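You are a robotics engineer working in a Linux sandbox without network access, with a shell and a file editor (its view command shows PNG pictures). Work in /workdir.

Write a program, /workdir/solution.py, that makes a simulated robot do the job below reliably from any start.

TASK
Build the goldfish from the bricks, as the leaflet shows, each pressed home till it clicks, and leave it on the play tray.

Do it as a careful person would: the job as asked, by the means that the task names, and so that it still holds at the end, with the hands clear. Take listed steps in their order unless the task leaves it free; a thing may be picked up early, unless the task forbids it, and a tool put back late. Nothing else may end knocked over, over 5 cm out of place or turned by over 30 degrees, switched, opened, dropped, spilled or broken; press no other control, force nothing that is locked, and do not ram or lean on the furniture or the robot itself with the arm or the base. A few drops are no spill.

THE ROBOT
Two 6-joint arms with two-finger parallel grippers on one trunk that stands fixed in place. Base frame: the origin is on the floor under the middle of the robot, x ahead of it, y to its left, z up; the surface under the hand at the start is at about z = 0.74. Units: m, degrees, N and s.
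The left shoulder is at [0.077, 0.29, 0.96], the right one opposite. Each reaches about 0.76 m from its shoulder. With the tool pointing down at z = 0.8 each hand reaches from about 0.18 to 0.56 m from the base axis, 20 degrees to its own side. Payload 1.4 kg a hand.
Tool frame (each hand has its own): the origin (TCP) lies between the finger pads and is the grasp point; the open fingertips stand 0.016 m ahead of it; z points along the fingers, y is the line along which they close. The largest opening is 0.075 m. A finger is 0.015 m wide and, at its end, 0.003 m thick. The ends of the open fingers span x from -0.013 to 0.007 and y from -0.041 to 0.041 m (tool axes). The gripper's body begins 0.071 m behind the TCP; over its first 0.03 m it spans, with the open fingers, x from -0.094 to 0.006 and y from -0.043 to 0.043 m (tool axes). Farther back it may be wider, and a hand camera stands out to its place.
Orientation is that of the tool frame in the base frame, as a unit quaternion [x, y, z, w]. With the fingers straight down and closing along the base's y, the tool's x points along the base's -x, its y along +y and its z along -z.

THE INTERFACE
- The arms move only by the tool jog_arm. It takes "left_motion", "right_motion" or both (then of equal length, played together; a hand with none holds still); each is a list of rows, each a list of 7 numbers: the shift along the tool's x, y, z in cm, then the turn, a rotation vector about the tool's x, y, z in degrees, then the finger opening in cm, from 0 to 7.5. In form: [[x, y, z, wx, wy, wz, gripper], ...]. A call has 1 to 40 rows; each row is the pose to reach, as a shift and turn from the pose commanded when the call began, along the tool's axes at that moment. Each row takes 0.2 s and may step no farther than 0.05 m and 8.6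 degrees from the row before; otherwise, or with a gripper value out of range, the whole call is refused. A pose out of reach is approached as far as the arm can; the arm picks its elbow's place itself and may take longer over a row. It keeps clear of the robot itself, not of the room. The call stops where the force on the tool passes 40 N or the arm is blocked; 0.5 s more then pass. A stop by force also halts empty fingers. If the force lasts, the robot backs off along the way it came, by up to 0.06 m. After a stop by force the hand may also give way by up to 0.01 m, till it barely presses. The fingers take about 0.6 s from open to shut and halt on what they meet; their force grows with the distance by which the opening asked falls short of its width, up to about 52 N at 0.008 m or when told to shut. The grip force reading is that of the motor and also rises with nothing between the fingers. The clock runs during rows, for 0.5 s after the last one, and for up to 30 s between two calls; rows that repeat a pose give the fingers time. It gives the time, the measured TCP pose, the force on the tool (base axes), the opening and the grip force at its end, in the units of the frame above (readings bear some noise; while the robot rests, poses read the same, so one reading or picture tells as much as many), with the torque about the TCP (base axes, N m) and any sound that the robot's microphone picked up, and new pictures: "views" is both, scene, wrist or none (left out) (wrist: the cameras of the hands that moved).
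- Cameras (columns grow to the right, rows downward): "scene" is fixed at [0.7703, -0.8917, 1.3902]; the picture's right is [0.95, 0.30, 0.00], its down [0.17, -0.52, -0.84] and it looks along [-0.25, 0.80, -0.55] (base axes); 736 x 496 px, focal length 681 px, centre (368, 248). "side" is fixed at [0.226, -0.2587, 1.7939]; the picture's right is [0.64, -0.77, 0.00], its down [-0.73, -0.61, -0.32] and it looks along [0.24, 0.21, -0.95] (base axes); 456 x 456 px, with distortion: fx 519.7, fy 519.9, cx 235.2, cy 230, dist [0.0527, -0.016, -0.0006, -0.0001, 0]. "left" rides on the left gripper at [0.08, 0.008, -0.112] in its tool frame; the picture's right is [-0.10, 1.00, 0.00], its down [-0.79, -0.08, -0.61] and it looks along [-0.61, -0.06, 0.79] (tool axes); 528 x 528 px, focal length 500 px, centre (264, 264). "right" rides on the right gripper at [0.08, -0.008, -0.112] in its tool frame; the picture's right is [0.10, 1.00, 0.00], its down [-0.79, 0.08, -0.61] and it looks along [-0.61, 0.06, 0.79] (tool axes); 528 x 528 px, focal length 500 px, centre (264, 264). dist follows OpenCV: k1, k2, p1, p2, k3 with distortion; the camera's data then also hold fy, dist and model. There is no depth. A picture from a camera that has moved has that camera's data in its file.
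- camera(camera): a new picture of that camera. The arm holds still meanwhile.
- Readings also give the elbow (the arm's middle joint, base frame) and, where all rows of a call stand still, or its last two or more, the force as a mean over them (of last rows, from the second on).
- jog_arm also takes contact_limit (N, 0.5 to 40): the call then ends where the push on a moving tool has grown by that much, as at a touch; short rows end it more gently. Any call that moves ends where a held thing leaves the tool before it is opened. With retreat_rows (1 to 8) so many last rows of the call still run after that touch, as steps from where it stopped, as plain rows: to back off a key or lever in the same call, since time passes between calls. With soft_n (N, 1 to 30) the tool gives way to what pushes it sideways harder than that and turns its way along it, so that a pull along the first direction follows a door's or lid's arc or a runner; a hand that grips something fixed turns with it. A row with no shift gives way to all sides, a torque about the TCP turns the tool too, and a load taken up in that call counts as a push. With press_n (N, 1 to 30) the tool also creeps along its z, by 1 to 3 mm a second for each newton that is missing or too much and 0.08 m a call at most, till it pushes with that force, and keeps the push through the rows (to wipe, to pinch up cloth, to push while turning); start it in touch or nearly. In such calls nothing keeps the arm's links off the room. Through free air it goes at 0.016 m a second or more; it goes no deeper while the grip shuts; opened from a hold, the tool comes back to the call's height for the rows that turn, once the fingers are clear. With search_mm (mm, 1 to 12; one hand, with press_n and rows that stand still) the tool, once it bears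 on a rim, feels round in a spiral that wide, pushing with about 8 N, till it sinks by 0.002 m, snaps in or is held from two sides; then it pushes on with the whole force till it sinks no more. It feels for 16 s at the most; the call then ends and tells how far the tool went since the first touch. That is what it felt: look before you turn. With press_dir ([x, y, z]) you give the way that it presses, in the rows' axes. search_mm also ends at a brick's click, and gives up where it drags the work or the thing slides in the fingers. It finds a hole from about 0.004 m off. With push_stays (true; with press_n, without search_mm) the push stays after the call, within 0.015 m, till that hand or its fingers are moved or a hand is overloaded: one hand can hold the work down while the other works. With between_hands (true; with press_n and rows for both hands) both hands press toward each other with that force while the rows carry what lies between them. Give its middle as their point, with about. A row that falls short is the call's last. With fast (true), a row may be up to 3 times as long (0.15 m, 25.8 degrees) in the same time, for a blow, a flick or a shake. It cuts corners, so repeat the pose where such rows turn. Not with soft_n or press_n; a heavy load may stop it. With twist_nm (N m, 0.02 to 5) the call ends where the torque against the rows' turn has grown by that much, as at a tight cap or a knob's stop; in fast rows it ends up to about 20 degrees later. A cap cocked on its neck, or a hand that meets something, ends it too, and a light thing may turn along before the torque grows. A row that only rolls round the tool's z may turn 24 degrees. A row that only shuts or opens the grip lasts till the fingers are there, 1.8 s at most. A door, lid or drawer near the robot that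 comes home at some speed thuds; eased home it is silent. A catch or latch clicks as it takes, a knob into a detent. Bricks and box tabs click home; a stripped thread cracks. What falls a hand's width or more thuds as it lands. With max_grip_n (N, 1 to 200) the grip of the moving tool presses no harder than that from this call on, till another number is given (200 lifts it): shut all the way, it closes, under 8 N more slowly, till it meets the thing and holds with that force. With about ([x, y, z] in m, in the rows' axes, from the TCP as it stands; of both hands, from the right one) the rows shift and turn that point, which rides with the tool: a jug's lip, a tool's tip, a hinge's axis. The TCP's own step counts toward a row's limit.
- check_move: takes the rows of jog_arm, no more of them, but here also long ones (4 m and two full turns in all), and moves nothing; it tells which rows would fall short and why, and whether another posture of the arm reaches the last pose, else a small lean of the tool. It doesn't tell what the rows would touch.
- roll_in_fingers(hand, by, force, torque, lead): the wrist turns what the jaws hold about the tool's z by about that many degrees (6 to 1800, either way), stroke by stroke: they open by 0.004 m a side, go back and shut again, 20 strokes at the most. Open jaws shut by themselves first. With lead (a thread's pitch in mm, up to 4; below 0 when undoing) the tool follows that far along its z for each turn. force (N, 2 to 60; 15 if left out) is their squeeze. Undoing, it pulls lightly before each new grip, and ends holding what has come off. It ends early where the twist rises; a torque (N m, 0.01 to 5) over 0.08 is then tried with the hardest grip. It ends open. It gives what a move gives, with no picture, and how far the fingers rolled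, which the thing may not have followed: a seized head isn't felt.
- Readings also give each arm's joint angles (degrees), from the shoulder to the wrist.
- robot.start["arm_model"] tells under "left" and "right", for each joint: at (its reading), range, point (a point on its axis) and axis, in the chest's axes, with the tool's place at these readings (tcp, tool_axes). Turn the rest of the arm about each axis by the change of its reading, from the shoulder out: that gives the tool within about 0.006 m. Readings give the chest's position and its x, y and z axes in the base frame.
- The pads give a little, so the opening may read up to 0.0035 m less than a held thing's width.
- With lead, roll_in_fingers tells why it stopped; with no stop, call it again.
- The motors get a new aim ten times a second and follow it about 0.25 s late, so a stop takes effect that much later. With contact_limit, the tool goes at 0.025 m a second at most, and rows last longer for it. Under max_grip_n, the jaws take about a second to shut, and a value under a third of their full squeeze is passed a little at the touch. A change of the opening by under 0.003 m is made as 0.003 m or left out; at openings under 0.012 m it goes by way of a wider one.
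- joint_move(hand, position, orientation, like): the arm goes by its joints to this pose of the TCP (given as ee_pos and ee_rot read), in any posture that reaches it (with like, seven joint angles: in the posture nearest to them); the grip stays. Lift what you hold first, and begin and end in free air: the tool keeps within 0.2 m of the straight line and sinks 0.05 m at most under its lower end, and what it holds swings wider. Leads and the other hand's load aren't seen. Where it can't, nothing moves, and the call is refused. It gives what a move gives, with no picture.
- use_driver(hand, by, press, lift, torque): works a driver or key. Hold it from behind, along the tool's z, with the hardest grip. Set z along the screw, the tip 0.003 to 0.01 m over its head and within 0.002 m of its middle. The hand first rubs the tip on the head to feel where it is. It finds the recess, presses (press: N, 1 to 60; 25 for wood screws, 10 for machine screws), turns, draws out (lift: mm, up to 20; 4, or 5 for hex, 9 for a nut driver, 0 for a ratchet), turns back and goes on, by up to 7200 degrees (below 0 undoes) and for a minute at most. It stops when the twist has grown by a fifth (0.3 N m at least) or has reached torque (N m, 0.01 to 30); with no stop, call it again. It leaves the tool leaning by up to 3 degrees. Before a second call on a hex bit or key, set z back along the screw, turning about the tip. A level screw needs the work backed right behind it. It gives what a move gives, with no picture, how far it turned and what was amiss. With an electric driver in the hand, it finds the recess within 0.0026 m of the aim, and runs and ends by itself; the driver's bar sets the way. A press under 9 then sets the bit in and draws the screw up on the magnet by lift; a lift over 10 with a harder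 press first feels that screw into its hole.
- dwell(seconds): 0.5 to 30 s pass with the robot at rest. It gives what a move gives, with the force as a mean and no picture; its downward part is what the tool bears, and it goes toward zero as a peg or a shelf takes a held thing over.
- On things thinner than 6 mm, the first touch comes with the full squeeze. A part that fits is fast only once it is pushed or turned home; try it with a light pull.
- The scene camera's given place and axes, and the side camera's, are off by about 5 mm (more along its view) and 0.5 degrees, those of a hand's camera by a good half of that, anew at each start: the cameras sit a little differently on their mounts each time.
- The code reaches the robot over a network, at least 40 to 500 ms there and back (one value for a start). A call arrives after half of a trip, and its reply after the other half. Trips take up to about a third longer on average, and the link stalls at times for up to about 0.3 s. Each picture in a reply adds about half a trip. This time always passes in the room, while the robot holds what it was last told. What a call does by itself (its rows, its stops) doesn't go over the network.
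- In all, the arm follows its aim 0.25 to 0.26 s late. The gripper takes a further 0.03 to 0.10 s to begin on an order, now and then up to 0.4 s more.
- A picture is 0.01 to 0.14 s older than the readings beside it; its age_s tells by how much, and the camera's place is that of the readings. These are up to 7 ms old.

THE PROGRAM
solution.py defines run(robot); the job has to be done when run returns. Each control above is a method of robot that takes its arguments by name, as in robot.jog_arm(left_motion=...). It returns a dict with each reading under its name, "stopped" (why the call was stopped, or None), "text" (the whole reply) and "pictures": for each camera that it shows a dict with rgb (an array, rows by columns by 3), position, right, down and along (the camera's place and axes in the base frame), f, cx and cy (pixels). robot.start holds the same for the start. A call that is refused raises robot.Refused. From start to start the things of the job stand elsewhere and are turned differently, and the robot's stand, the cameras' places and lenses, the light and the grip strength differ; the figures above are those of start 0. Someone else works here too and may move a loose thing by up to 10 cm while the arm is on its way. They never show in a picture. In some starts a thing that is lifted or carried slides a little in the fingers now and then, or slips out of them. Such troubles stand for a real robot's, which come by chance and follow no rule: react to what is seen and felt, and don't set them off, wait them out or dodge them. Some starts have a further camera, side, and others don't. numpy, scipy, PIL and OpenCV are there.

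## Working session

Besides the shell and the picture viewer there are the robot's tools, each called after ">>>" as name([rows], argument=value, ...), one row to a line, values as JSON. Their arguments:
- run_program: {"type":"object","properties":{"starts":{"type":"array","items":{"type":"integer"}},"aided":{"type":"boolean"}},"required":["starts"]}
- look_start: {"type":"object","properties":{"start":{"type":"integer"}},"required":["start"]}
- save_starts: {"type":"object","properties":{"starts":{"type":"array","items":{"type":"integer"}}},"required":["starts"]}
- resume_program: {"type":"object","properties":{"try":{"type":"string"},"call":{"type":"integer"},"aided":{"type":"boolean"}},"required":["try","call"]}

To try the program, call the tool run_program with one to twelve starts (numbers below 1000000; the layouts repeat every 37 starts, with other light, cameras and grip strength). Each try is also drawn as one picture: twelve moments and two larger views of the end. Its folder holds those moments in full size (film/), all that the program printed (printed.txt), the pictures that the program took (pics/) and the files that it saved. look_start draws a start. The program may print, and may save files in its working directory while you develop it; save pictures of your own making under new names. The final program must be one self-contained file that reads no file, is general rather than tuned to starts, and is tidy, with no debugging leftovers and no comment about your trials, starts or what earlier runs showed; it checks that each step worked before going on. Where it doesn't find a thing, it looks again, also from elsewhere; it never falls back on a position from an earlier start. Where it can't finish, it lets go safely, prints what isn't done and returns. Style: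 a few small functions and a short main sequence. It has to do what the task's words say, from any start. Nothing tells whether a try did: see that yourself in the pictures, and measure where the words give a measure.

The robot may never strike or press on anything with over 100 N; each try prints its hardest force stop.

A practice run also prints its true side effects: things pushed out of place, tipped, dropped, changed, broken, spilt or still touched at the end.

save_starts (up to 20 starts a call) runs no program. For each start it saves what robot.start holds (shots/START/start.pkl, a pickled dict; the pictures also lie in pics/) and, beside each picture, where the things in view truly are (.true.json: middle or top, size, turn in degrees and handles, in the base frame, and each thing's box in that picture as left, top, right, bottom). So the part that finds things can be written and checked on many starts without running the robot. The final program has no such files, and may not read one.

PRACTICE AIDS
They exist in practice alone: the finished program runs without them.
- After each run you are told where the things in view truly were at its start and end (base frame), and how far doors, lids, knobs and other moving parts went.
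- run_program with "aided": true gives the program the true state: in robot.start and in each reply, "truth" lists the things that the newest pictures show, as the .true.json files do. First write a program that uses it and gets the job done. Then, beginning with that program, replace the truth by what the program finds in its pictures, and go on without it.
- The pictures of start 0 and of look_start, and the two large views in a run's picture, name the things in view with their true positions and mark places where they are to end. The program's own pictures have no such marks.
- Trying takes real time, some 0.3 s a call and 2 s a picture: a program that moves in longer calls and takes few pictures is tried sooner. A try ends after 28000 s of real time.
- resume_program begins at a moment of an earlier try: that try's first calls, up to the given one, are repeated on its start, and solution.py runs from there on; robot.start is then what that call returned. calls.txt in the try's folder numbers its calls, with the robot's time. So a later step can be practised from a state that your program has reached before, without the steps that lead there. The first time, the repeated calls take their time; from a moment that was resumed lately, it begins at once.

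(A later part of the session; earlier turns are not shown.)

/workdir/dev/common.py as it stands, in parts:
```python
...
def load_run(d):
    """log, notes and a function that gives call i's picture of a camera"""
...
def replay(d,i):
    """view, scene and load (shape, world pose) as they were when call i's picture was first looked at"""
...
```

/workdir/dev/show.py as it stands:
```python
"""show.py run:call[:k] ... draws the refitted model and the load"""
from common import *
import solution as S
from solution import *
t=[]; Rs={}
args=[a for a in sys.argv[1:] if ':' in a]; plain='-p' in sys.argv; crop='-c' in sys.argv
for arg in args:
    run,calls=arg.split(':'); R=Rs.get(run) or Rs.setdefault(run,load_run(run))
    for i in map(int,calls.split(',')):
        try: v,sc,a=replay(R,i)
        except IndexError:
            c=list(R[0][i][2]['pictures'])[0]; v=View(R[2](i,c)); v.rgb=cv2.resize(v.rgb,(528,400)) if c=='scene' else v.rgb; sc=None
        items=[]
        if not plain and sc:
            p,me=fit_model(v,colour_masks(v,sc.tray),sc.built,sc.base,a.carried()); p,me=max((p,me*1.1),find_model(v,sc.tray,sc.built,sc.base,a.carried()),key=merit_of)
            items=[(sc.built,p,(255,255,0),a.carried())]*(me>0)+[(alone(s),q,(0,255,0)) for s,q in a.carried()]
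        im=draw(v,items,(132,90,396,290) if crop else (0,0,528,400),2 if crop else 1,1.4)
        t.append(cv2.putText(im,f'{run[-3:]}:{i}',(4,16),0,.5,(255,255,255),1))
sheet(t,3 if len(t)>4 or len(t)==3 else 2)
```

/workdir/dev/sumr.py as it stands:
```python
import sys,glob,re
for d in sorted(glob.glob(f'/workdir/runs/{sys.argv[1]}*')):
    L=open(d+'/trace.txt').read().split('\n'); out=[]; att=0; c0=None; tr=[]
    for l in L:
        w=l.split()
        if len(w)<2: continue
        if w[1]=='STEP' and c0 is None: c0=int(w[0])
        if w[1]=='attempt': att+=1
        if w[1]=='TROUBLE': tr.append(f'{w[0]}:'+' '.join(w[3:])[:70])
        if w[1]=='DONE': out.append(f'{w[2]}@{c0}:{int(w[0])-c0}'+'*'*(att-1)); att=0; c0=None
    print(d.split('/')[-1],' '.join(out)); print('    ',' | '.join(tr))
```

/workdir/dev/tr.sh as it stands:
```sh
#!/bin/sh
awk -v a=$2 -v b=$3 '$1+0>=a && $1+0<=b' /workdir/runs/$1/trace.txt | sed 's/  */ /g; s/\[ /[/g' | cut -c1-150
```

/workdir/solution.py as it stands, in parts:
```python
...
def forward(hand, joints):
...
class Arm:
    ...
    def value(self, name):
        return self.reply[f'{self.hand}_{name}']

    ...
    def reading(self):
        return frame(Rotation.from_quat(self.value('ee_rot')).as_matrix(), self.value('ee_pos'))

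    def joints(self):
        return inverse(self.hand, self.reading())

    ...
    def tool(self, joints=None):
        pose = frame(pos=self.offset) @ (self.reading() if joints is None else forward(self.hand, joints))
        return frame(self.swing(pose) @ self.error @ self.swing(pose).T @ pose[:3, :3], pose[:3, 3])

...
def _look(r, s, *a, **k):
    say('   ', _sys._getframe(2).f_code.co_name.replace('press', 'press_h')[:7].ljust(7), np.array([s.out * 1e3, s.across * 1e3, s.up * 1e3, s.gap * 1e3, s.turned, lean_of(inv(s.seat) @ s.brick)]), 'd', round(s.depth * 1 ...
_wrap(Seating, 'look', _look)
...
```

```bash
cd /workdir && python dev/sumr.py 031
```

```text
031_start587 1@26:15 2@41:20 3@61:17 4@78:19 5@97:16 6@113:16 7@129:21 8@150:20 9@170:16 10@186:25 11@211:16 12@227:16 13@243:16 14@259:16 15@275:53 16@328:15 17@343:14
     
031_start588 1@26:14 2@40:16 3@56:16 4@72:42* 5@114:18 6@132:16 7@148:24 8@172:17 9@189:16 10@205:20 11@225:19 12@244:29 13@273:28 14@301:34 15@335:31 16@366:22 17@388:17
     
031_start589 1@21:20 2@41:21 3@62:16 4@78:17 5@95:18 6@113:23 7@136:32** 8@168:17 9@185:24 10@209:33 11@242:14 12@256:33* 13@289:19 14@308:30* 15@338:27 16@365:33 17@398:19
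     
031_start614 1@24:14 2@38:16 3@54:13 4@67:28 5@95:17 6@112:20* 7@132:15 8@147:19 9@166:20 10@186:27 11@213:16 12@229:31* 13@260:27 14@287:52* 15@339:36 16@375:27 17@402:18
     
031_start615 1@15:13 2@28:33 3@61:15 4@76:19 5@95:13 6@108:20 7@128:18 8@146:20 9@166:16 10@182:24 11@206:19 12@225:24 13@249:23 14@272:13 15@285:44 16@329:18 17@347:174
     31:see_brick the light blue 2x3 brick isn't where it was | 250:see_brick the white 1x2 brick isn't where it was
031_start616 1@16:13 2@29:28 3@57:20 4@77:33 5@110:14 6@124:46** 7@170:20 8@190:17 9@207:28 10@235:15 11@250:16 12@266:25 13@291:19 14@310:16 15@326:38 16@364:36 17@400:47*
     58:see_brick the green 2x2 round plate isn't where it was
031_start617 1@24:15 2@39:30 3@69:15 4@84:18 5@102:19 6@121:19 7@140:21 8@161:29 9@190:39** 10@229:17 11@246:18 12@264:23 13@287:15 14@302:17 15@319:25 16@344:28 17@372:23
     345:see_brick the red 2x3 sloped brick isn't where it was
031_start618 1@18:17 2@35:17 3@52:14 4@66:17 5@83:11 6@94:32 7@126:24 8@150:16 9@166:13 10@179:23 11@202:30** 12@232:17 13@249:17 14@266:14 15@280:48 16@328:12 17@340:28
     
031_start619 1@28:16 2@44:21 3@65:20 4@85:19 5@104:18 6@122:14 7@136:20 8@156:17 9@173:16 10@189:26 11@215:22 12@237:16 13@253:18 14@271:60** 15@331:53* 16@384:12 17@396:20
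     
031_start620 1@29:16 2@45:15 3@60:15 4@75:21 5@96:29* 6@125:19 7@144:18 8@162:17 9@179:15 10@194:24 11@218:13 12@231:21 13@252:21* 14@273:37* 15@310:33 16@343:16 17@359:16
     
031_start621 1@15:15 2@30:37* 3@67:15 4@82:25* 5@107:15 6@122:16 7@138:18 8@156:30 9@186:23 10@209:23 11@232:12 12@244:15 13@259:29* 14@288:35** 15@323:24 16@347:26 17@373:109******
     
031_start622 1@16:20 2@36:31 3@67:23 4@90:31* 5@121:21 6@142:20 7@162:17 8@179:17 9@196:24 10@220:23 11@243:17 12@260:21 13@281:14 14@295:61**** 15@356:23 16@379:94 17@473:21
     70:see_brick the green 2x2 round plate isn't where it was | 397:straddle the fingers didn't get round the brick | 410:straddle the fingers didn't get round the brick | 426:straddle the fingers didn't get round the brick | 439:straddle the fingers didn't get round the brick | 451:straddle the fingers didn't get round the brick
```

```bash
cd /workdir && grep -n "DONE\|heard.*pop\|tamped" runs/031_start615/trace.txt | cut -c1-120
```

```text
36:28 DONE 1 unclicked 0 merit 0.65 clock 100.1 real 166
72:61 DONE 2 unclicked 0 merit 0.61 clock 208.9 real 317
92:76 DONE 3 unclicked 0 merit 0.63 clock 248.6 real 385
114:95 DONE 4 unclicked 0 merit 0.63 clock 303.7 real 474
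132:108 DONE 5 unclicked 0 merit 0.61 clock 335.2 real 528
155:128 DONE 6 unclicked 0 merit 0.63 clock 392.2 real 612
176:146 DONE 7 unclicked 0 merit 0.62 clock 439.2 real 710
199:166 DONE 8 unclicked 0 merit 0.61 clock 496.7 real 794
220:182 DONE 9 unclicked 0 merit 0.63 clock 535.4 real 858
249:206 DONE 10 unclicked 0 merit 0.59 clock 593.6 real 1012
271:225 DONE 11 unclicked 0 merit 0.58 clock 645.4 real 1094
296:247     heard: click, pop
299:249 DONE 12 unclicked 0 merit 0.59 clock 714.0 real 1247
330:272 DONE 13 unclicked 0 merit 0.62 clock 784.3 real 1352
348:285 DONE 14 unclicked 0 merit 0.58 clock 823.5 real 1411
379:319     heard: pop
383:329  tamped [7.5 2.5] 82 tip unclicked 0
385:329 DONE 15 unclicked 0 merit 0.59 clock 935.8 real 1579
406:347 DONE 16 unclicked 0 merit 0.59 clock 988.3 real 1680
425:363     heard: pop
428:365     heard: pop
437:382  tamped [6.5 3. ] 101 tip unclicked 1
440:394  tamped [6.8 3. ] 83 clasp unclicked 1
442:405  tamped [5.5 3. ] 101 tip unclicked 1
444:416  tamped [4.8 3. ] 83 clasp unclicked 1
446:423  tamped [0.5 3. ] 82 tip unclicked 1
448:434  tamped [2. 3.] 73 tip unclicked 1
450:446  tamped [3.2 3. ] 64 clasp unclicked 1
452:457  tamped [6.5 3. ] 101 tip unclicked 1
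454:469  tamped [6.8 3. ] 83 clasp unclicked 1
456:479  tamped [5.5 3. ] 101 tip unclicked 1
458:491  tamped [4.8 3. ] 83 clasp unclicked 1
460:498  tamped [0.5 3. ] 82 tip unclicked 1
462:509  tamped [2. 3.] 73 tip unclicked 1
464:521  tamped [3.2 3. ] 64 clasp unclicked 1
465:521 DONE 17 unclicked 1 merit 0.57 clock 1409.4 real 2555
```

```bash
cd /workdir && sed -n 406,440p runs/031_start615/trace.txt | cut -c1-150; echo; sed -n 285,299p runs/031_start615/trace.txt | cut -c1-150;  sed -n 370,385p runs/031_start615/trace.txt | cut -c1-150
```

```text
347 DONE 16 unclicked 0 merit 0.59 clock 988.3 real 1680
347 STEP 17 orange 2x2 sloped brick
347  take orange 2x2 sloped brick right yaw -180 tilt 9 tip [0.   0.   7.94] at [ 506.8 -126.   744.   -84.     0. ]
350   see orange 2x2 sloped brick [-1.14 -5.77 -1.14  0.77 -2.28 -0.62] 0.14
351   see orange 2x2 sloped brick [-0.01 -0.16 -0.31 -0.97  0.24  0.32] 0.61
351   straddled [-0.11  1.21 -0.64 -0.13 -2.04  0.45]
353     load [ 0.61 -0.67  0.23 -0.23 -0.5   0.24] 0.55
353   held [ 0.71 -0.08 -0.88 -0.18 -2.54  0.75] 0.55 0.0306
354 level right [-1.57  1.04  0.91] [ 1.63 -3.53 -1.58] [390.9   2.2 744.  -82.6   0. ]
354     finish  [-3.6  -1.44 34.69 34.64  0.51  0.33] d -0.13 m 0.56 0.61 F 0.6
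355     come_ne [-4.53  0.   12.85 12.81 -0.02  0.11] d -0.13 m 0.54 0.61 F 0.8
355   attempt aim 0.0 0.0 away [-0.53 -0.85 -0.  ] side -1 q [ 39.  36.  84.  53.  11. -55.]
356     draw_in [-3.43 -0.09  4.06  4.01 -0.06  0.24] d -0.13 m 0.55 0.61 F 7.4
357     draw_in [-3.27 -0.14  4.11  3.98 -0.08  0.69] d -0.12 m 0.55 0.62 F 1.7
358     draw_in [ 0.83 -0.22  4.08  4.04 -0.13  0.28] d -0.15 m 0.53 0.62 F 2.3
359     draw_in [ 0.79 -0.23  4.08  4.04 -0.16  0.32] d -0.15 m 0.52 0.62 F 4.6
360     draw_in [-0.46  0.06  3.29  3.14  0.63  0.78] d -0.15 m 0.52 0.62 F 1.6
361     press_h [-0.44 -0.01  0.25  0.19  0.54  0.32] d -0.15 m 0.52 0.6 F 18.8
362     press_h [-0.38 -0.11  0.28  0.21  0.54  0.41] d -0.15 m 0.53 0.6 F 21.3
363     heard: pop
363     press_h [-0.43 -0.19  0.4   0.3   0.56  0.5 ] d -0.15 m 0.53 0.61 F 26.8
364     press_h [-0.4  -0.2   0.37  0.28  0.53  0.49] d -0.15 m 0.52 0.6 F 27.9
365     heard: pop
365     press_h [-0.48 -0.16  0.32  0.21  0.5   0.58] d -0.15 m 0.53 0.6 F 28.3
366     press_h [-0.42 -0.24  0.3   0.17  0.57  0.67] d -0.15 m 0.53 0.6 F 31.9
367     heard: click
367     press_h [-0.46 -0.24  0.24  0.11  0.51  0.73] d -0.15 m 0.52 0.59 F 31.9
368     press_h [-0.45 -0.2   0.21  0.07  0.51  0.77] d -0.15 m 0.51 0.59 F 34.0
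371   checked 0.61 0.18 2
374   straddled [-1.37 -1.06 -4.8   0.14  0.16  0.12]
379     heard: click
382  tamped [6.5 3. ] 101 tip unclicked 1
382   checked 0.61 0.35 1
385   straddled [-0.22  0.64  1.05  0.1   0.08 -0.1 ]
394  tamped [6.8 3. ] 83 clasp unclicked 1

236     draw_in [-2.27 -0.06  5.22  5.14  0.28  0.39] d -0.37 m 0.61 0.62 F 4.7
237     draw_in [-1.5  -0.31  4.68  4.62  0.19  0.31] d 0.26 m 0.63 0.61 F 3.7
238     draw_in [0.43 0.05 2.85 2.78 0.08 0.24] d 0.9 m 0.62 0.62 F 2.4
239     press_h [ 0.37 -0.04 -0.09 -0.14  0.16  0.22] d 0.9 m 0.64 0.63 F 16.3
240     press_h [ 0.38 -0.04 -0.12 -0.18  0.2   0.22] d 0.9 m 0.64 0.62 F 21.5
241     press_h [ 0.38 -0.04 -0.15 -0.2   0.22  0.19] d 0.9 m 0.65 0.63 F 27.1
242     press_h [ 0.35 -0.02 -0.12 -0.17  0.27  0.19] d 0.9 m 0.65 0.63 F 27.5
243     press_h [ 0.36 -0.05 -0.18 -0.21  0.28  0.15] d 0.9 m 0.65 0.63 F 29.3
244     press_h [ 0.32 -0.02 -0.2  -0.27  0.29  0.27] d 0.9 m 0.65 0.63 F 31.9
245     press_h [ 0.33 -0.01 -0.24 -0.3   0.34  0.24] d 0.9 m 0.65 0.63 F 32.6
246     press_h [ 0.33  0.05 -0.27 -0.3   0.3   0.25] d 0.9 m 0.64 0.63 F 34.0
247     heard: click, pop
248     heard: click
249   checked 0.66 0.12 0
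249 DONE 12 unclicked 0 merit 0.59 clock 714.0 real 1247
310   attempt aim 0.0 0.0 away [-1.35 -0.41  0.  ] side -1 q [36. 41. 78. 56.  0. 28.]
311     line_up [-1.95 -0.32 11.79 11.79  1.06  0.47] d 0.0 m 0.6 0.63 F 1.2
312     line_up [-1.77 -0.18 11.8  11.81  1.25  0.5 ] d 0.0 m 0.59 0.63 F -0.7
313     draw_in [-2.64  0.42  4.22  4.22  0.16  0.81] d 0.0 m 0.57 0.63 F 3.7
314     draw_in [-2.59  0.37  4.1   4.1   0.18  0.58] d 0.13 m 0.57 0.63 F 3.1
315     draw_in [-0.28  0.07  3.78  3.78  0.7   0.43] d 0.25 m 0.57 0.62 F 2.1
316     press_h [-0.41 -0.09  0.03  0.02  0.83  0.34] d 0.25 m 0.57 0.62 F 10.8
317     heard: click
317     press_h [-0.44 -0.36 -0.   -0.    1.6   1.03] d 0.25 m 0.55 0.62 F 15.9
319     heard: pop
320   checked 0.64 0.86 1
323   straddled [ 0.68  0.31 -3.07  0.11  0.14 -0.11]
327     heard: click
329  tamped [7.5 2.5] 82 tip unclicked 0
329   checked 0.53 0.06 0
329 DONE 15 unclicked 0 merit 0.59 clock 935.8 real 1579
```

```bash
cd /workdir && dev/tr.sh 031_start622 379 473 | cut -c1-150
```

```text
379 checked 0.66 0.37 0
379 DONE 15 unclicked 0 merit 0.64 clock 875.5 real 1504
379 STEP 16 red 2x3 sloped brick
379 take red 2x3 sloped brick left yaw 90 tilt 42 tip [0. 0. 5.21] at [598.3 196. 744. -84.1 0. ]
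380 see red 2x3 sloped brick [-0.99 0.44 0.71 0.21 0.55 0.18] 0.16
381 see red 2x3 sloped brick [1.09 -0.64 -1.29 0.02 0.03 0.05] 0.54
382 see red 2x3 sloped brick [1.86 -0.76 -0.18 -0.1 -0.04 -0.33] 0.53
382 straddled [-1.26 -0.12 0.42 0.44 -0.14 -0.82]
384 load [0.36 -0.13 0.99 -0.24 -0.16 -0.51] 0.58
384 held [0.13 -1.4 0.34 -0.38 0.72 -0.82] 0.58 0.0467
384 put_down [456.5 -132. 744. -82.6 0. ]
385 load [-0.02 -0.04 0.07 0.25 0.06 0.11] 0.59
388 see red 2x3 sloped brick [-0.19 1.03 1.82 -0.26 -0.56 0.62] 0.72
388 take red 2x3 sloped brick right yaw -180 tilt 9 tip [0. 0. 7.94] at [457.3 -130.2 744. -82.1 0. ]
391 see red 2x3 sloped brick [-0.94 1.42 -2.17 -0.07 -0.11 -0.01] 0.09
392 see red 2x3 sloped brick [0.56 0.05 -0.71 -0.14 0.47 0.06] 0.57
393 see red 2x3 sloped brick [-0.5 0.08 -0.28 -0.01 0.23 -0.02] 0.56
394 see red 2x3 sloped brick [-0.27 -0.04 0.37 0.77 0.08 -0.22] 0.56
395 see red 2x3 sloped brick [-0.64 -0.47 -0.08 -0.81 -0.36 0.42] 0.58
396 see red 2x3 sloped brick [0.46 -0.69 0.05 -0.25 0.15 0.22] 0.57
397 see red 2x3 sloped brick [0.2 0.25 -0.26 0.68 0.17 -0.49] 0.58
397 TROUBLE in straddle the fingers didn't get round the brick
397 RECOVER
402 find_model [455.7 1.8 747.1 97.5 0.2] 0.54
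402 level right [0.24 2.25 -1.2 ] [0.07 -6.81 -6.01] [456. 2.2 744. 97.5 0. ]
403 noted right 2 of 2 []
403 plate [456. 2.2 744. 97.5 0. ]
403 STEP 16 red 2x3 sloped brick
403 take red 2x3 sloped brick right yaw -180 tilt 9 tip [0. 0. 11.94] at [462.6 -134.2 744. -82.3 0. ]
404 see red 2x3 sloped brick [-5.05 -4.03 -5.54 1.01 -0.29 0.02] 0.09
405 see red 2x3 sloped brick [-0.16 -0.03 -0.51 -0.83 0.86 0.25] 0.56
406 see red 2x3 sloped brick [-0.74 0.11 0.1 -0.21 0.02 0.2 ] 0.57
407 see red 2x3 sloped brick [-0.17 -0.18 -0.26 -0.1 -0.05 0. ] 0.56
408 see red 2x3 sloped brick [0.65 0.04 0.23 0.2 -0.05 -0.16] 0.57
409 see red 2x3 sloped brick [0.18 0.41 -0.41 0.22 0.17 -0.26] 0.56
410 see red 2x3 sloped brick [0.59 -0.09 0.32 -0.6 -0.24 0.47] 0.58
410 TROUBLE in straddle the fingers didn't get round the brick
410 RECOVER
414 find_model [456.9 0.3 743. 97.4 0.2] 0.56
414 level right [0.31 2.1 -1.2 ] [0.07 -6.81 -5.1 ] [457.1 0.8 744. 97.4 0. ]
415 noted right 2 of 2 [('red 2x3 sloped brick', 0.68)]
416 noted right 2 of 2 [('red 2x3 sloped brick', 0.68)]
417 noted right 2 of 2 [('red 2x3 sloped brick', 0.68)]
418 noted right 2 of 2 [('red 2x3 sloped brick', 0.68)]
418 strays [('red 2x3 sloped brick', 0.68, array([458. , -136.4, 744. , -82.6, 0. ]))]
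419 noted right 2 of 2 []
419 plate [457.1 0.8 744. 97.4 0. ]
419 STEP 16 red 2x3 sloped brick
419 take red 2x3 sloped brick right yaw -180 tilt 9 tip [0. 0. 7.94] at [463.2 -134.5 744. -82.6 0. ]
420 see red 2x3 sloped brick [-3.89 -3.59 -4.58 1.01 -0.23 -0.01] 0.1
421 see red 2x3 sloped brick [-2.42 -0.78 0.11 -0.18 1. 0.32] 0.56
422 see red 2x3 sloped brick [-0.43 -0.16 -1.05 -0.81 -0.49 0.4 ] 0.56
423 see red 2x3 sloped brick [-0.01 0.04 -0.2 0.24 0.48 -0.07] 0.57
424 see red 2x3 sloped brick [-0.24 0.07 0.2 -0.18 -0.13 0.08] 0.56
425 see red 2x3 sloped brick [0.57 0.12 -0.26 -0.13 -0.16 0.02] 0.56
426 see red 2x3 sloped brick [0.03 -0.26 0.19 -0.13 0.15 0.07] 0.57
426 TROUBLE in straddle the fingers didn't get round the brick
426 RECOVER
431 find_model [457.4 0.9 744.2 97.4 0.1] 0.56
431 level right [0.44 2.11 -1.2 ] [0.07 -6.81 -5.1 ] [457.1 1.1 744. 97.4 0. ]
432 noted right 2 of 2 []
432 plate [457.1 1.1 744. 97.4 0. ]
432 STEP 16 red 2x3 sloped brick
432 take red 2x3 sloped brick right yaw -180 tilt 9 tip [8. -0. 7.94] at [463.4 -134.1 744. -82.9 0. ]
433 see red 2x3 sloped brick [-5.7 -4.64 -4.64 0.23 0.17 0.84] 0.08
434 see red 2x3 sloped brick [-0.44 0.1 -0.33 0.24 0.85 -0.04] 0.57
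435 see red 2x3 sloped brick [0.38 -0.22 0.23 0.06 0.18 0.05] 0.58
436 see red 2x3 sloped brick [1.18 0.55 -0.43 -0.01 0. -0.13] 0.56
437 see red 2x3 sloped brick [0.43 0.05 -0.42 -0.05 0.08 -0.43] 0.58
438 see red 2x3 sloped brick [-2.13 -0.51 0.61 0.25 -0.27 0.44] 0.58
439 see red 2x3 sloped brick [-0.13 -0.19 -0.24 -0.98 -0.02 0.4 ] 0.58
439 TROUBLE in straddle the fingers didn't get round the brick
439 RECOVER
443 find_model [457.1 1.5 744. 97.5 0.1] 0.56
443 level right [0.36 2.18 -1.2 ] [0.07 -6.81 -5.1 ] [457.1 1.2 744. 97.5 0. ]
444 noted right 2 of 2 []
444 plate [457.1 1.2 744. 97.5 0. ]
444 STEP 16 red 2x3 sloped brick
444 take red 2x3 sloped brick right yaw -180 tilt 9 tip [-8. 0. 7.94] at [462.7 -134.4 744. -82.8 0. ]
445 see red 2x3 sloped brick [-6.12 -3.87 -4.34 0.37 -0.31 0.59] 0.09
446 see red 2x3 sloped brick [-0.12 -0.26 -0.83 -0.42 -0.19 0.29] 0.57
447 see red 2x3 sloped brick [-0.89 -0.04 -0.5 0.24 0.28 -0.08] 0.56
448 see red 2x3 sloped brick [0.25 -0.21 -0.11 -0.28 -0.2 0.15] 0.57
449 see red 2x3 sloped brick [0.03 0.26 -0. 0.37 -0.15 -0.24] 0.57
450 see red 2x3 sloped brick [0.11 0.03 0.09 -0.29 -0.2 0.16] 0.57
451 see red 2x3 sloped brick [-0.03 0.07 -0.17 -0.02 0.25 -0.15] 0.56
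451 TROUBLE in straddle the fingers didn't get round the brick
451 RECOVER
456 find_model [457.3 1.6 744. 97.5 0.1] 0.56
456 level right [0.29 2.1 -1.2 ] [0.07 -6.81 -5.34] [457.6 1.7 744. 97.5 0. ]
457 noted right 2 of 2 []
457 plate [457.6 1.7 744. 97.5 0. ]
457 STEP 16 red 2x3 sloped brick
457 take red 2x3 sloped brick right yaw -180 tilt 16 tip [0. 0. 8.65] at [461.7 -135. 744. -82.8 0. ]
458 see red 2x3 sloped brick [-6.69 -2.32 -4.81 0.59 0.05 0.65] 0.1
459 see red 2x3 sloped brick [-0.45 -0.38 0.05 -0.26 0.56 0.22] 0.6
460 see red 2x3 sloped brick [0.65 0.2 0.03 0.35 -0. -0.28] 0.58
460 straddled [-0.07 0.03 -0.42 -0.67 0.52 0.03]
462 load [0.81 0.34 0.69 0.06 -0.24 0.11] 0.52
462 held [-0.1 -0. -0.2 0.63 0.21 -0.04] 0.52 0.0307
463 find_model [459. 2.9 741.6 97.7 0.4] 0.55
463 level right [0.39 2.44 -1.2 ] [0.07 -6.81 -2.9 ] [458.2 2.6 744. 97.7 0. ]
463 load [0.79 0.12 0.32 0.12 -1.18 -0.03] 0.46
463 finish [-1.25 -1.58 22.95 22.52 -0.08 1.5 ] d -0.24 m 0.46 0.55 F -0.6
464 come_ne [-5.27 1.99 5.14 4.94 0.09 0.9 ] d -0.24 m 0.46 0.57 F -0.5
464 attempt aim 0.0 0.0 away [0. 0. 0.] side -1 q [36. 51. 59. 61. 15. -62.]
465 line_up [-4.32 -0.65 10.75 10.56 0.05 0.67] d -0.24 m 0.45 0.56 F 0.7
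466 line_up [-4.57 -0.11 10.86 10.71 0.04 0.54] d -0.24 m 0.44 0.55 F -0.3
467 draw_in [-2.89 -0.05 3.87 3.66 -0.05 0.69] d -0.24 m 0.44 0.55 F 4.2
468 draw_in [-2.04 -0.46 4.3 4. -0.04 0.99] d -0.74 m 0.44 0.56 F 2.7
469 draw_in [-0.07 -0.53 3.15 2.9 0.37 0.82] d -0.74 m 0.45 0.57 F 4.2
470 heard: click
470 press_h [-0.07 -0.36 0.15 -0.09 0.33 0.81] d -0.74 m 0.46 0.57 F 23.6
473 checked 0.56 0.11 0
473 DONE 16 unclicked 0 merit 0.54 clock 1160.3 real 1900
473 STEP 17 orange 2x2 sloped brick
473 take orange 2x2 sloped brick left yaw -180 tilt 9 tip [0. 0. 7.94] at [538.5 198.8 744. 95.6 0. ]
```

```bash
cd /workdir/dev && cat common.py tap.py | head -120; python show.py 031_start622:391,392,393,397 
```

```text
import sys; sys.path.insert(0,'/workdir/dev')
import pickle, json, glob, os, time, cv2, numpy as np
np.set_printoptions(precision=2, suppress=True, linewidth=190)
NAMES={'blue base plate':'blue 6x10 plate','light blue two-by-three brick':'light blue 2x3 brick','green round brick':'green 2x2 round brick','white two-by-four building plate':'white 2x4 plate','green round plate':'green 2x2 round plate','orange two-by-four brick':'orange 2x4 brick','orange two-by-three brick':'orange 2x3 brick','yellow two-by-four building plate':'yellow 2x4 plate','orange two-by-three building plate':'orange 2x3 plate','orange two-by-four building plate':'orange 2x4 plate','orange two-by-two brick':'orange 2x2 brick','orange two-by-two sloped brick':'orange 2x2 sloped brick','red two-by-two sloped brick':'red 2x2 sloped brick','white one-by-two brick':'white 1x2 brick','black round brick':'black 1x1 round brick'}
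def start(s): return pickle.load(open(f'/workdir/shots/{s}/start.pkl','rb'))
def truth(s):
    T={}
    for f in glob.glob(f'/workdir/shots/{s}/pics/*.true.json'):
        for t in json.load(open(f))['things']: T[NAMES.get(t['name'],t['name'])]=t
    return T
SHOTS=sorted(int(d) for d in os.listdir('/workdir/shots'))
def sheet(tiles,n,path='/workdir/dev/v.png'):
    tiles=list(tiles); tiles+=[tiles[0]*0]*(-len(tiles)%n)
    cv2.imwrite(path,np.vstack([np.hstack(tiles[i:i+n]) for i in range(0,len(tiles),n)])[...,::-1])
def load_run(d):
    """log, notes and a function that gives call i's picture of a camera"""
    d=glob.glob(f'/workdir/runs/{d}')[0]
    log,notes=pickle.load(open(d+'/log.pkl','rb')); index={}
    for f in sorted(glob.glob(d+'/pics/*.json')):
        j=json.load(open(f))
        if 'position' in j: index[(f.split('_')[-1][:-5],tuple(j['position']),j.get('age_s'))]=f[:-5]+'.png'
    def pic(i,c):
        p=dict(log[i][2]['pictures'][c]); p['rgb']=cv2.imread(index[(c,tuple(p['position']),p.get('age_s'))])[...,::-1]; return p
    return log,notes,pic
def replay(d,i):
    """view, scene and load (shape, world pose) as they were when call i's picture was first looked at"""
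    import solution as S
    log,notes,pic=load_run(d) if isinstance(d,str) else d
    st=[n for n in notes if n[0]==i and n[1]=='view'][0][2]; h=st['hand']; A=st['arms'][h]
    class R: start=log[i][2]
    arms=[S.Arm(R,x) for x in S.HANDS]
    for a in arms: B=st['arms'][a.hand]; a.error,a.mount,a.offset=B['error'],B['mount'],B.get('offset',a.offset)
    a=arms[S.HANDS.index(h)]; a.reply={**log[i][2],'pictures':{h:pic(i,h)}}
    sc=S.Scene(arms,st['tray'],st['base']); sc.loose=[S.Brick(S.LEAFLET[k][0],p,s) for k,p,s in st['loose']]; sc.merit=st.get('merit',.6)
    sc.built=S.alone(S.BASE)+(S.LEAFLET[:st['built']-1] if isinstance(st['built'],int) else [(S.LEAFLET[k][0],p) for k,p in st['built']])
    a.load=A['load'] and S.Brick(S.LEAFLET[A['load'][0]][0],*A['load'][1:])
    return a.view(),sc,a
def draw(v,items,box=None,k=2,gain=1):
    """items: (parts, pose, colour[, others])"""
    import solution as S
    x0,y0,x1,y1=box or (0,0,528,400)
    im=cv2.resize(np.uint8(255*(v.rgb[y0:y1,x0:x1]/255)**(1/gain)),None,fx=k,fy=k,interpolation=cv2.INTER_CUBIC)
    for parts,pose,col,*o in items:
        e=S.visible_edges(v,parts,pose,*o)
        for p in ((v.show(S.apply(pose,e[:,:3]))-(x0,y0)+.5)*k-.5).round().astype(int):
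            if 0<=p[0]<im.shape[1] and 0<=p[1]<im.shape[0]: im[p[1],p[0]]=col
    return im


import pickle, time, traceback
class Tap:
    """dev only: records every call"""
    def __init__(s, robot):
        s._r, s.start, s.Refused, s.t0 = robot, robot.start, robot.Refused, time.time()
        s.log = [('start', {}, s.slim(robot.start), 0, 0)]; s.notes = []
    def slim(s, r):
        return {**r, 'pictures': {k: {a: b for a, b in p.items() if a != 'rgb'} for k, p in (r.get('pictures') or {}).items()}}
    def __getattr__(s, name):
        def call(**kw):
            t = time.time(); r = getattr(s._r, name)(**kw); s.log.append((name, kw, s.slim(r), t - s.t0, time.time() - t)); return r
        return call
    def note(s, *a): s.notes.append((len(s.log) - 1,) + a)
    def save(s):
        pickle.dump((s.log, s.notes), open('log.pkl', 'wb'))
        print('real time', round(time.time() - s.t0), 'in calls', round(sum(l[4] for l in s.log)), 'calls', len(s.log), 'pictures', sum(len(l[2]['pictures']) for l in s.log), 'clock', s.log[-1][2].get('clock'))
np.set_printoptions(precision=2, suppress=True, linewidth=170)
def mm(T): 
    e = untwist(T); return np.r_[e[:3] * 1000, np.degrees(e[3:])]
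def extra(r): return [l for l in r['text'].split('\n') if not l.startswith(('left_', 'right_', 'chest', 'clock', 'left joints', 'right joints'))], r['stopped']
```

View /workdir/dev/v.png

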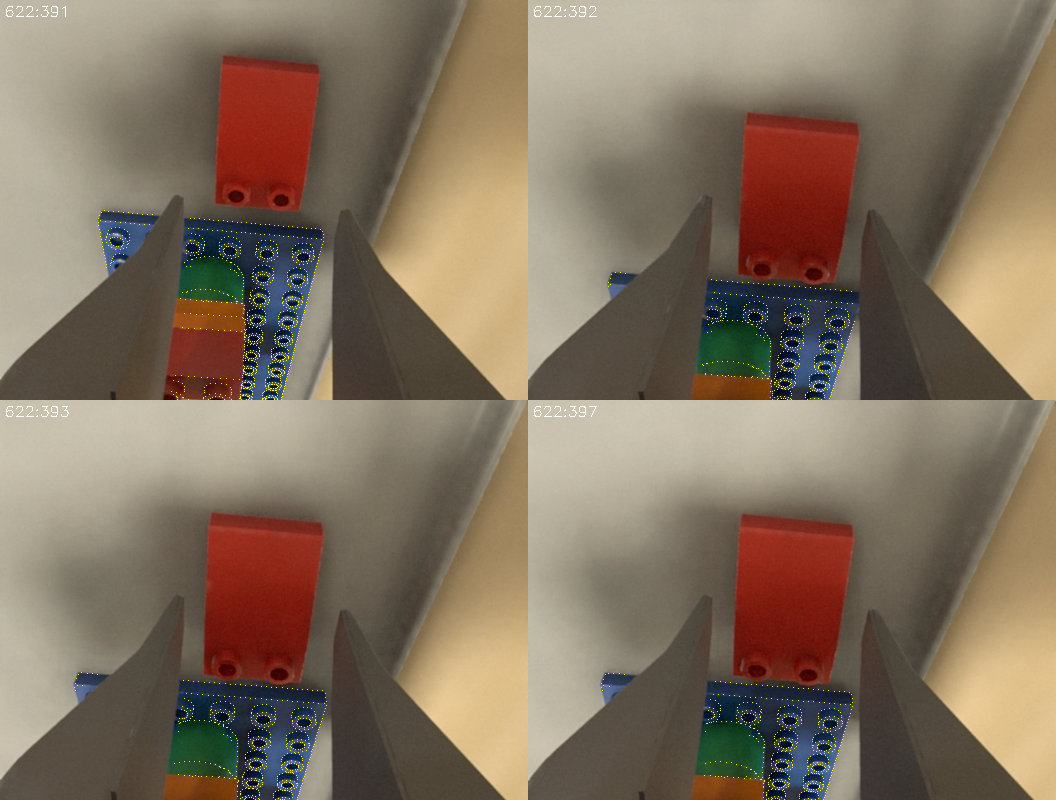

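```bash
cd /workdir/dev && cat > e80.py <<'EOF'
from common import *
import solution as S
from solution import *
R=load_run('031_start622'); log=R[0]
for i in [391,392,393,394,395,396,397,404,405,406,407,410,420,421,422,426,433,434,435,439,445,446,447,451,458,459,460]:
    v,sc,a=replay(R,i)
    st=[n for n in R[1] if n[0]==i and n[1]=='view'][0][2]; cmd=st['arms'][a.hand]['command']
    print(i,'q',a.joints().round(1),'cmd-q',(cmd-a.joints()).round(2),'dpos',((forward(a.hand,cmd)-a.reading())[:3,3]*1e3).round(1),'F',a.value('ft_force'),'tool',(a.tool()[:3,3]*1e3).round(1))
EOF
python e80.py; sed -n 1,62p ../src/d_plan.py
```

```text
391 q [ 26.   41.3  86.3  46.9   8.5 -72.8] cmd-q [ 0.25  0.75 -0.44 -0.22  0.35 -0.43] dpos [ 0.6  3.4 -3.7] F [-2.3, -1.6, 1.1] tool [ 458.7 -131.1  808.7]
392 q [ 26.   45.2  88.2  41.2   7.9 -72.9] cmd-q [ 0.02  1.57  0.86 -1.48 -0.3   0.02] dpos [ -3.8  -2.7 -14.4] F [-1.1, -1.8, 3.9] tool [ 460.3 -132.1  773.6]
393 q [ 26.   45.   88.8  41.    8.4 -72.8] cmd-q [ 0.06  2.22  0.81 -2.14  0.44 -0.19] dpos [ -3.9  -0.  -19. ] F [-2.2, -1.2, 6.5] tool [ 458.3 -132.2  773.1]
394 q [ 26.   45.2  88.7  40.3   7.9 -72.7] cmd-q [ 0.09  2.22  0.62 -1.37 -0.27 -0.15] dpos [ -5.   -2.6 -18.2] F [-1.6, -2.0, 6.4] tool [ 461.5 -132.1  772.4]
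395 q [ 26.3  44.7  89.   40.7   8.2 -72.4] cmd-q [ 0.2   2.39  0.71 -2.03  0.62  0.26] dpos [ -5.2   1.2 -19.9] F [-0.3, -2.8, 8.2] tool [ 457.4 -130.3  774.1]
396 q [ 26.1  45.1  88.5  41.3   8.2 -72.8] cmd-q [ 0.12  2.07  1.19 -2.54  0.04 -0.47] dpos [ -3.7  -0.7 -19.2] F [-1.1, -1.9, 5.5] tool [ 458.2 -131.6  773.6]
397 q [ 26.1  44.9  89.   40.9   8.2 -73.2] cmd-q [ 0.16  2.14  0.97 -2.23  0.09 -0.33] dpos [ -4.   -0.4 -18.9] F [-1.7, -2.2, 5.5] tool [ 457.9 -132.4  773.3]
404 q [ 25.4  41.6  84.   49.7   8.5 -73.7] cmd-q [ 0.15  0.68 -0.28  0.14  0.35 -0.08] dpos [-1.4  1.7 -3.9] F [-3.1, -1.8, -0.2] tool [ 462.5 -135.   812.8]
405 q [ 26.   45.2  88.4  41.2   8.  -72.4] cmd-q [ 0.28  1.17  0.49 -0.67 -0.31  0.07] dpos [ -4.3  -0.7 -10.2] F [-3.8, -1.6, 3.4] tool [ 459.1 -132.7  770. ]
406 q [ 26.   45.   88.6  41.4   8.4 -72.9] cmd-q [ 0.08  1.61  0.62 -1.41  0.45 -0.32] dpos [ -3.6   0.3 -13.9] F [-1.3, -1.7, 4.7] tool [ 457.6 -132.   770.3]
407 q [ 26.1  45.1  88.4  41.8   8.4 -72.9] cmd-q [ 0.38  1.84  0.59 -1.86 -0.15 -0.06] dpos [ -2.8   1.3 -15.3] F [-1.1, -2.5, 5.6] tool [ 456.9 -131.7  770.5]
410 q [ 26.   45.3  88.1  41.8   8.1 -72.9] cmd-q [ 0.1   1.71  0.89 -1.94 -0.46  0.2 ] dpos [ -2.8  -2.  -15.4] F [-0.7, -1.3, 6.6] tool [ 458.9 -132.8  770.4]
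420 q [ 25.1  41.9  84.6  48.6   8.5 -73.1] cmd-q [-0.2   0.97 -0.77  0.65  0.35 -0.55] dpos [ 0.  -0.7 -4. ] F [-2.2, -1.1, 0.4] tool [ 463.3 -136.8  808.9]
421 q [ 25.7  45.6  88.2  40.9   7.9 -72.8] cmd-q [ 0.4   1.37  0.49 -0.61 -0.36  0.54] dpos [ -5.8  -0.5 -11.6] F [0.4, -0.1, 1.7] tool [ 461.7 -134.3  768.4]
422 q [ 26.5  44.9  88.3  41.8   8.2 -72.2] cmd-q [ 0.27  2.16  1.06 -2.32  0.55  0.25] dpos [ -5.6   1.4 -19.6] F [-1.3, -2.3, 6.3] tool [ 456.6 -129.2  773. ]
426 q [ 26.1  45.3  88.2  41.5   8.2 -72.9] cmd-q [ 0.08  2.18  1.05 -2.25  0.05 -0.12] dpos [ -4.4  -1.4 -19.5] F [-1.9, -1.7, 8.5] tool [ 458.6 -131.6  770.9]
433 q [ 24.4  41.8  85.   48.4   8.3 -73.5] cmd-q [ 0.14  0.77 -0.54  0.6   0.46 -0.67] dpos [-1.7  1.7 -3.5] F [-3.6, -2.0, 0.7] tool [ 464.6 -142.9  808.4]
434 q [ 25.3  45.2  89.2  41.    8.2 -73.6] cmd-q [ 0.19  1.36  0.35 -0.98 -0.12 -0.54] dpos [ -2.4  -0.1 -10.9] F [-1.1, -1.4, 2.5] tool [ 458.2 -138.9  767.5]
435 q [ 25.2  45.7  88.8  40.    8.3 -73.7] cmd-q [-0.03  1.39  0.6  -0.4  -0.15 -0.42] dpos [ -5.7  -3.5 -12.2] F [0.5, -0.1, 2.4] tool [ 463.1 -137.3  765.5]
439 q [ 25.2  45.3  89.3  40.5   8.2 -73.5] cmd-q [ 0.3   1.7   0.65 -1.38 -0.11 -0.15] dpos [ -4.4  -0.  -14.5] F [-1.6, -1.4, 5.0] tool [ 459.  -138.8  766.7]
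445 q [ 26.3  42.6  83.5  48.7   8.5 -72.1] cmd-q [ 0.15  0.7  -0.38  0.49  0.19 -0.29] dpos [-2.   0.9 -3.6] F [-1.7, -0.8, -0.2] tool [ 462.1 -126.5  808.5]
446 q [ 27.   45.2  86.8  42.6   7.6 -71.5] cmd-q [ 0.37  2.23  1.15 -2.18 -0.07  0.15] dpos [ -6.   -0.1 -20.4] F [-1.0, -2.8, 6.3] tool [ 459.9 -124.6  777.4]
447 q [ 27.1  44.9  87.4  41.8   8.  -71.8] cmd-q [ 0.6   2.81  1.26 -2.44  0.68 -0.26] dpos [ -8.9   2.7 -25.2] F [-0.9, -1.9, 10.4] tool [ 459.7 -123.2  777. ]
451 q [ 27.2  44.7  87.5  42.    8.1 -71.4] cmd-q [ 0.39  3.06  1.2  -2.78  0.63 -0.15] dpos [ -7.4   1.6 -26.7] F [-2.5, -3.8, 9.5] tool [ 458.  -122.7  778. ]
458 q [ 22.3  40.2  87.4  46.   15.3 -75.4] cmd-q [ 0.28  0.66 -0.3  -0.29  0.55 -0.55] dpos [ 0.2  4.  -3.4] F [-3.6, -1.3, -0.4] tool [ 463.9 -138.5  809.1]
459 q [ 23.2  44.7  90.7  38.7  15.3 -75.3] cmd-q [ 0.29  0.82  0.63 -0.87 -0.12 -0.04] dpos [-3.6  0.4 -8.2] F [0.2, -1.1, 1.0] tool [ 458.7 -132.9  764.9]
460 q [ 23.1  44.6  91.1  38.2  15.3 -75.5] cmd-q [ 0.14  0.91  0.37 -0.55 -0.07 -0.33] dpos [-3.1 -0.4 -7.9] F [-0.2, 0.6, 1.0] tool [ 458.8 -133.6  763.7]


# ---------------------------------------------------------------- planning grips

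TILTS = (-12, -5, 2, 9, 16, 23, 30, 36, 42)
STEEPEST_FIT, LONGEST_LEVER = 25, 0.009
CAMERA, TRUNK = np.array([0.08, 0, -0.112, 1]), (0.195, 0.22)
TAIL_ROOT, HEAD_ROOT = -0.058, 0.033  # Along the base plate. A hard push beyond them may prise the fish apart.


@cache
def hand_points(shut, wide, grow):
    """Points on the gripper's body, its camera and its fingers as they open from `shut` to `wide`."""
    points = []
    for z in np.r_[16:-14:-3, -14:-60:-7] / 1000:
        flare = np.interp(-z, [-0.016, 0.056], [-0.0066, -0.067])
        thick = np.interp(-z, [-0.016, 0.0114, 0.03, 0.056], [0.0026, 0.0075, 0.0147, 0.03])
        points += [(x, side * y, z) for x in np.linspace(flare - grow, 0.006 + grow, 5)
                   for y in np.linspace(shut / 2 - 0.001, wide / 2 + thick + grow, 3) for side in (1, -1)]
    body = np.mgrid[-0.1:0.014:7j, -0.06:0.06:7j, -0.1:-0.058:2j]
    camera = np.mgrid[0.066:0.112:4j, -0.028:0.028:4j, -0.144:-0.1:4j]
    wrist = np.mgrid[-0.12:0.03:2j, -0.075:0.075:2j, -0.18:0:1j]
    return np.vstack([points, *(grid.reshape(3, -1).T for grid in (body, camera, wrist))])


def clear_of(parts, points, grow=0.0):
    return not any(shape.touches(apply(inv(pose), points), grow) for shape, pose in parts)


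def hidden_share(things, shape, pose, cameras):
    """For each camera position, how much of a brick the things hide."""
    spots = apply(pose, shape.middle + shape.extent * list(product((-0.7, 0.7), (-0.7, 0.7), [0.3])))
    return np.mean([np.any([other.hides(apply(inv(place), cameras), apply(inv(place), spot), 0.002)
                            for other, place in things], axis=0) for spot in spots], axis=0)


def blindness(scene, brick, pose, tools):
    """For each tool pose, the cost of not seeing all of the brick from there."""
    cameras = (tools @ CAMERA)[..., :3].reshape(-1, 3)
    return 12 * hidden_share(scene.things(brick), brick.shape, pose, cameras).reshape(tools.shape[:-2]) ** 2


class Grip:
    """A way to hold something: the tool's pose in the thing's axes, and how awkward that is."""

    def __init__(self, yaw, tilt, tip, width, cost, play=0.007, above=0.0):
        self.yaw, self.tilt, self.width, self.wide = yaw, tilt, width, min(width + 2 * play, WIDEST)
        self.tip = np.array(tip) + 0.006 * abs(np.sin(np.radians(tilt))) * UP
        self.pose = frame(pointing(yaw, tilt), self.tip) @ flat(0, 0, -FINGERTIP)
        self.approach, self.by_stud, self.midway = raised(self.pose, above), above < 0, not above and tip[2] > PLATE
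        self.cost = cost + min((tilt - 6) ** 2 / 400, abs(tilt - 6) / 10)

    def wear(self, options):
        """Makes this grip and those like it dearer, so that a fresh try tends to go another way."""
        for grip in [self] + [option for option in options if option.yaw == self.yaw]:
            grip.cost += 0.35


@cache
def grips(shape):
    """The ways to take an upright brick by its sides; an eye may be taken by its stud, too."""
    found = []
```

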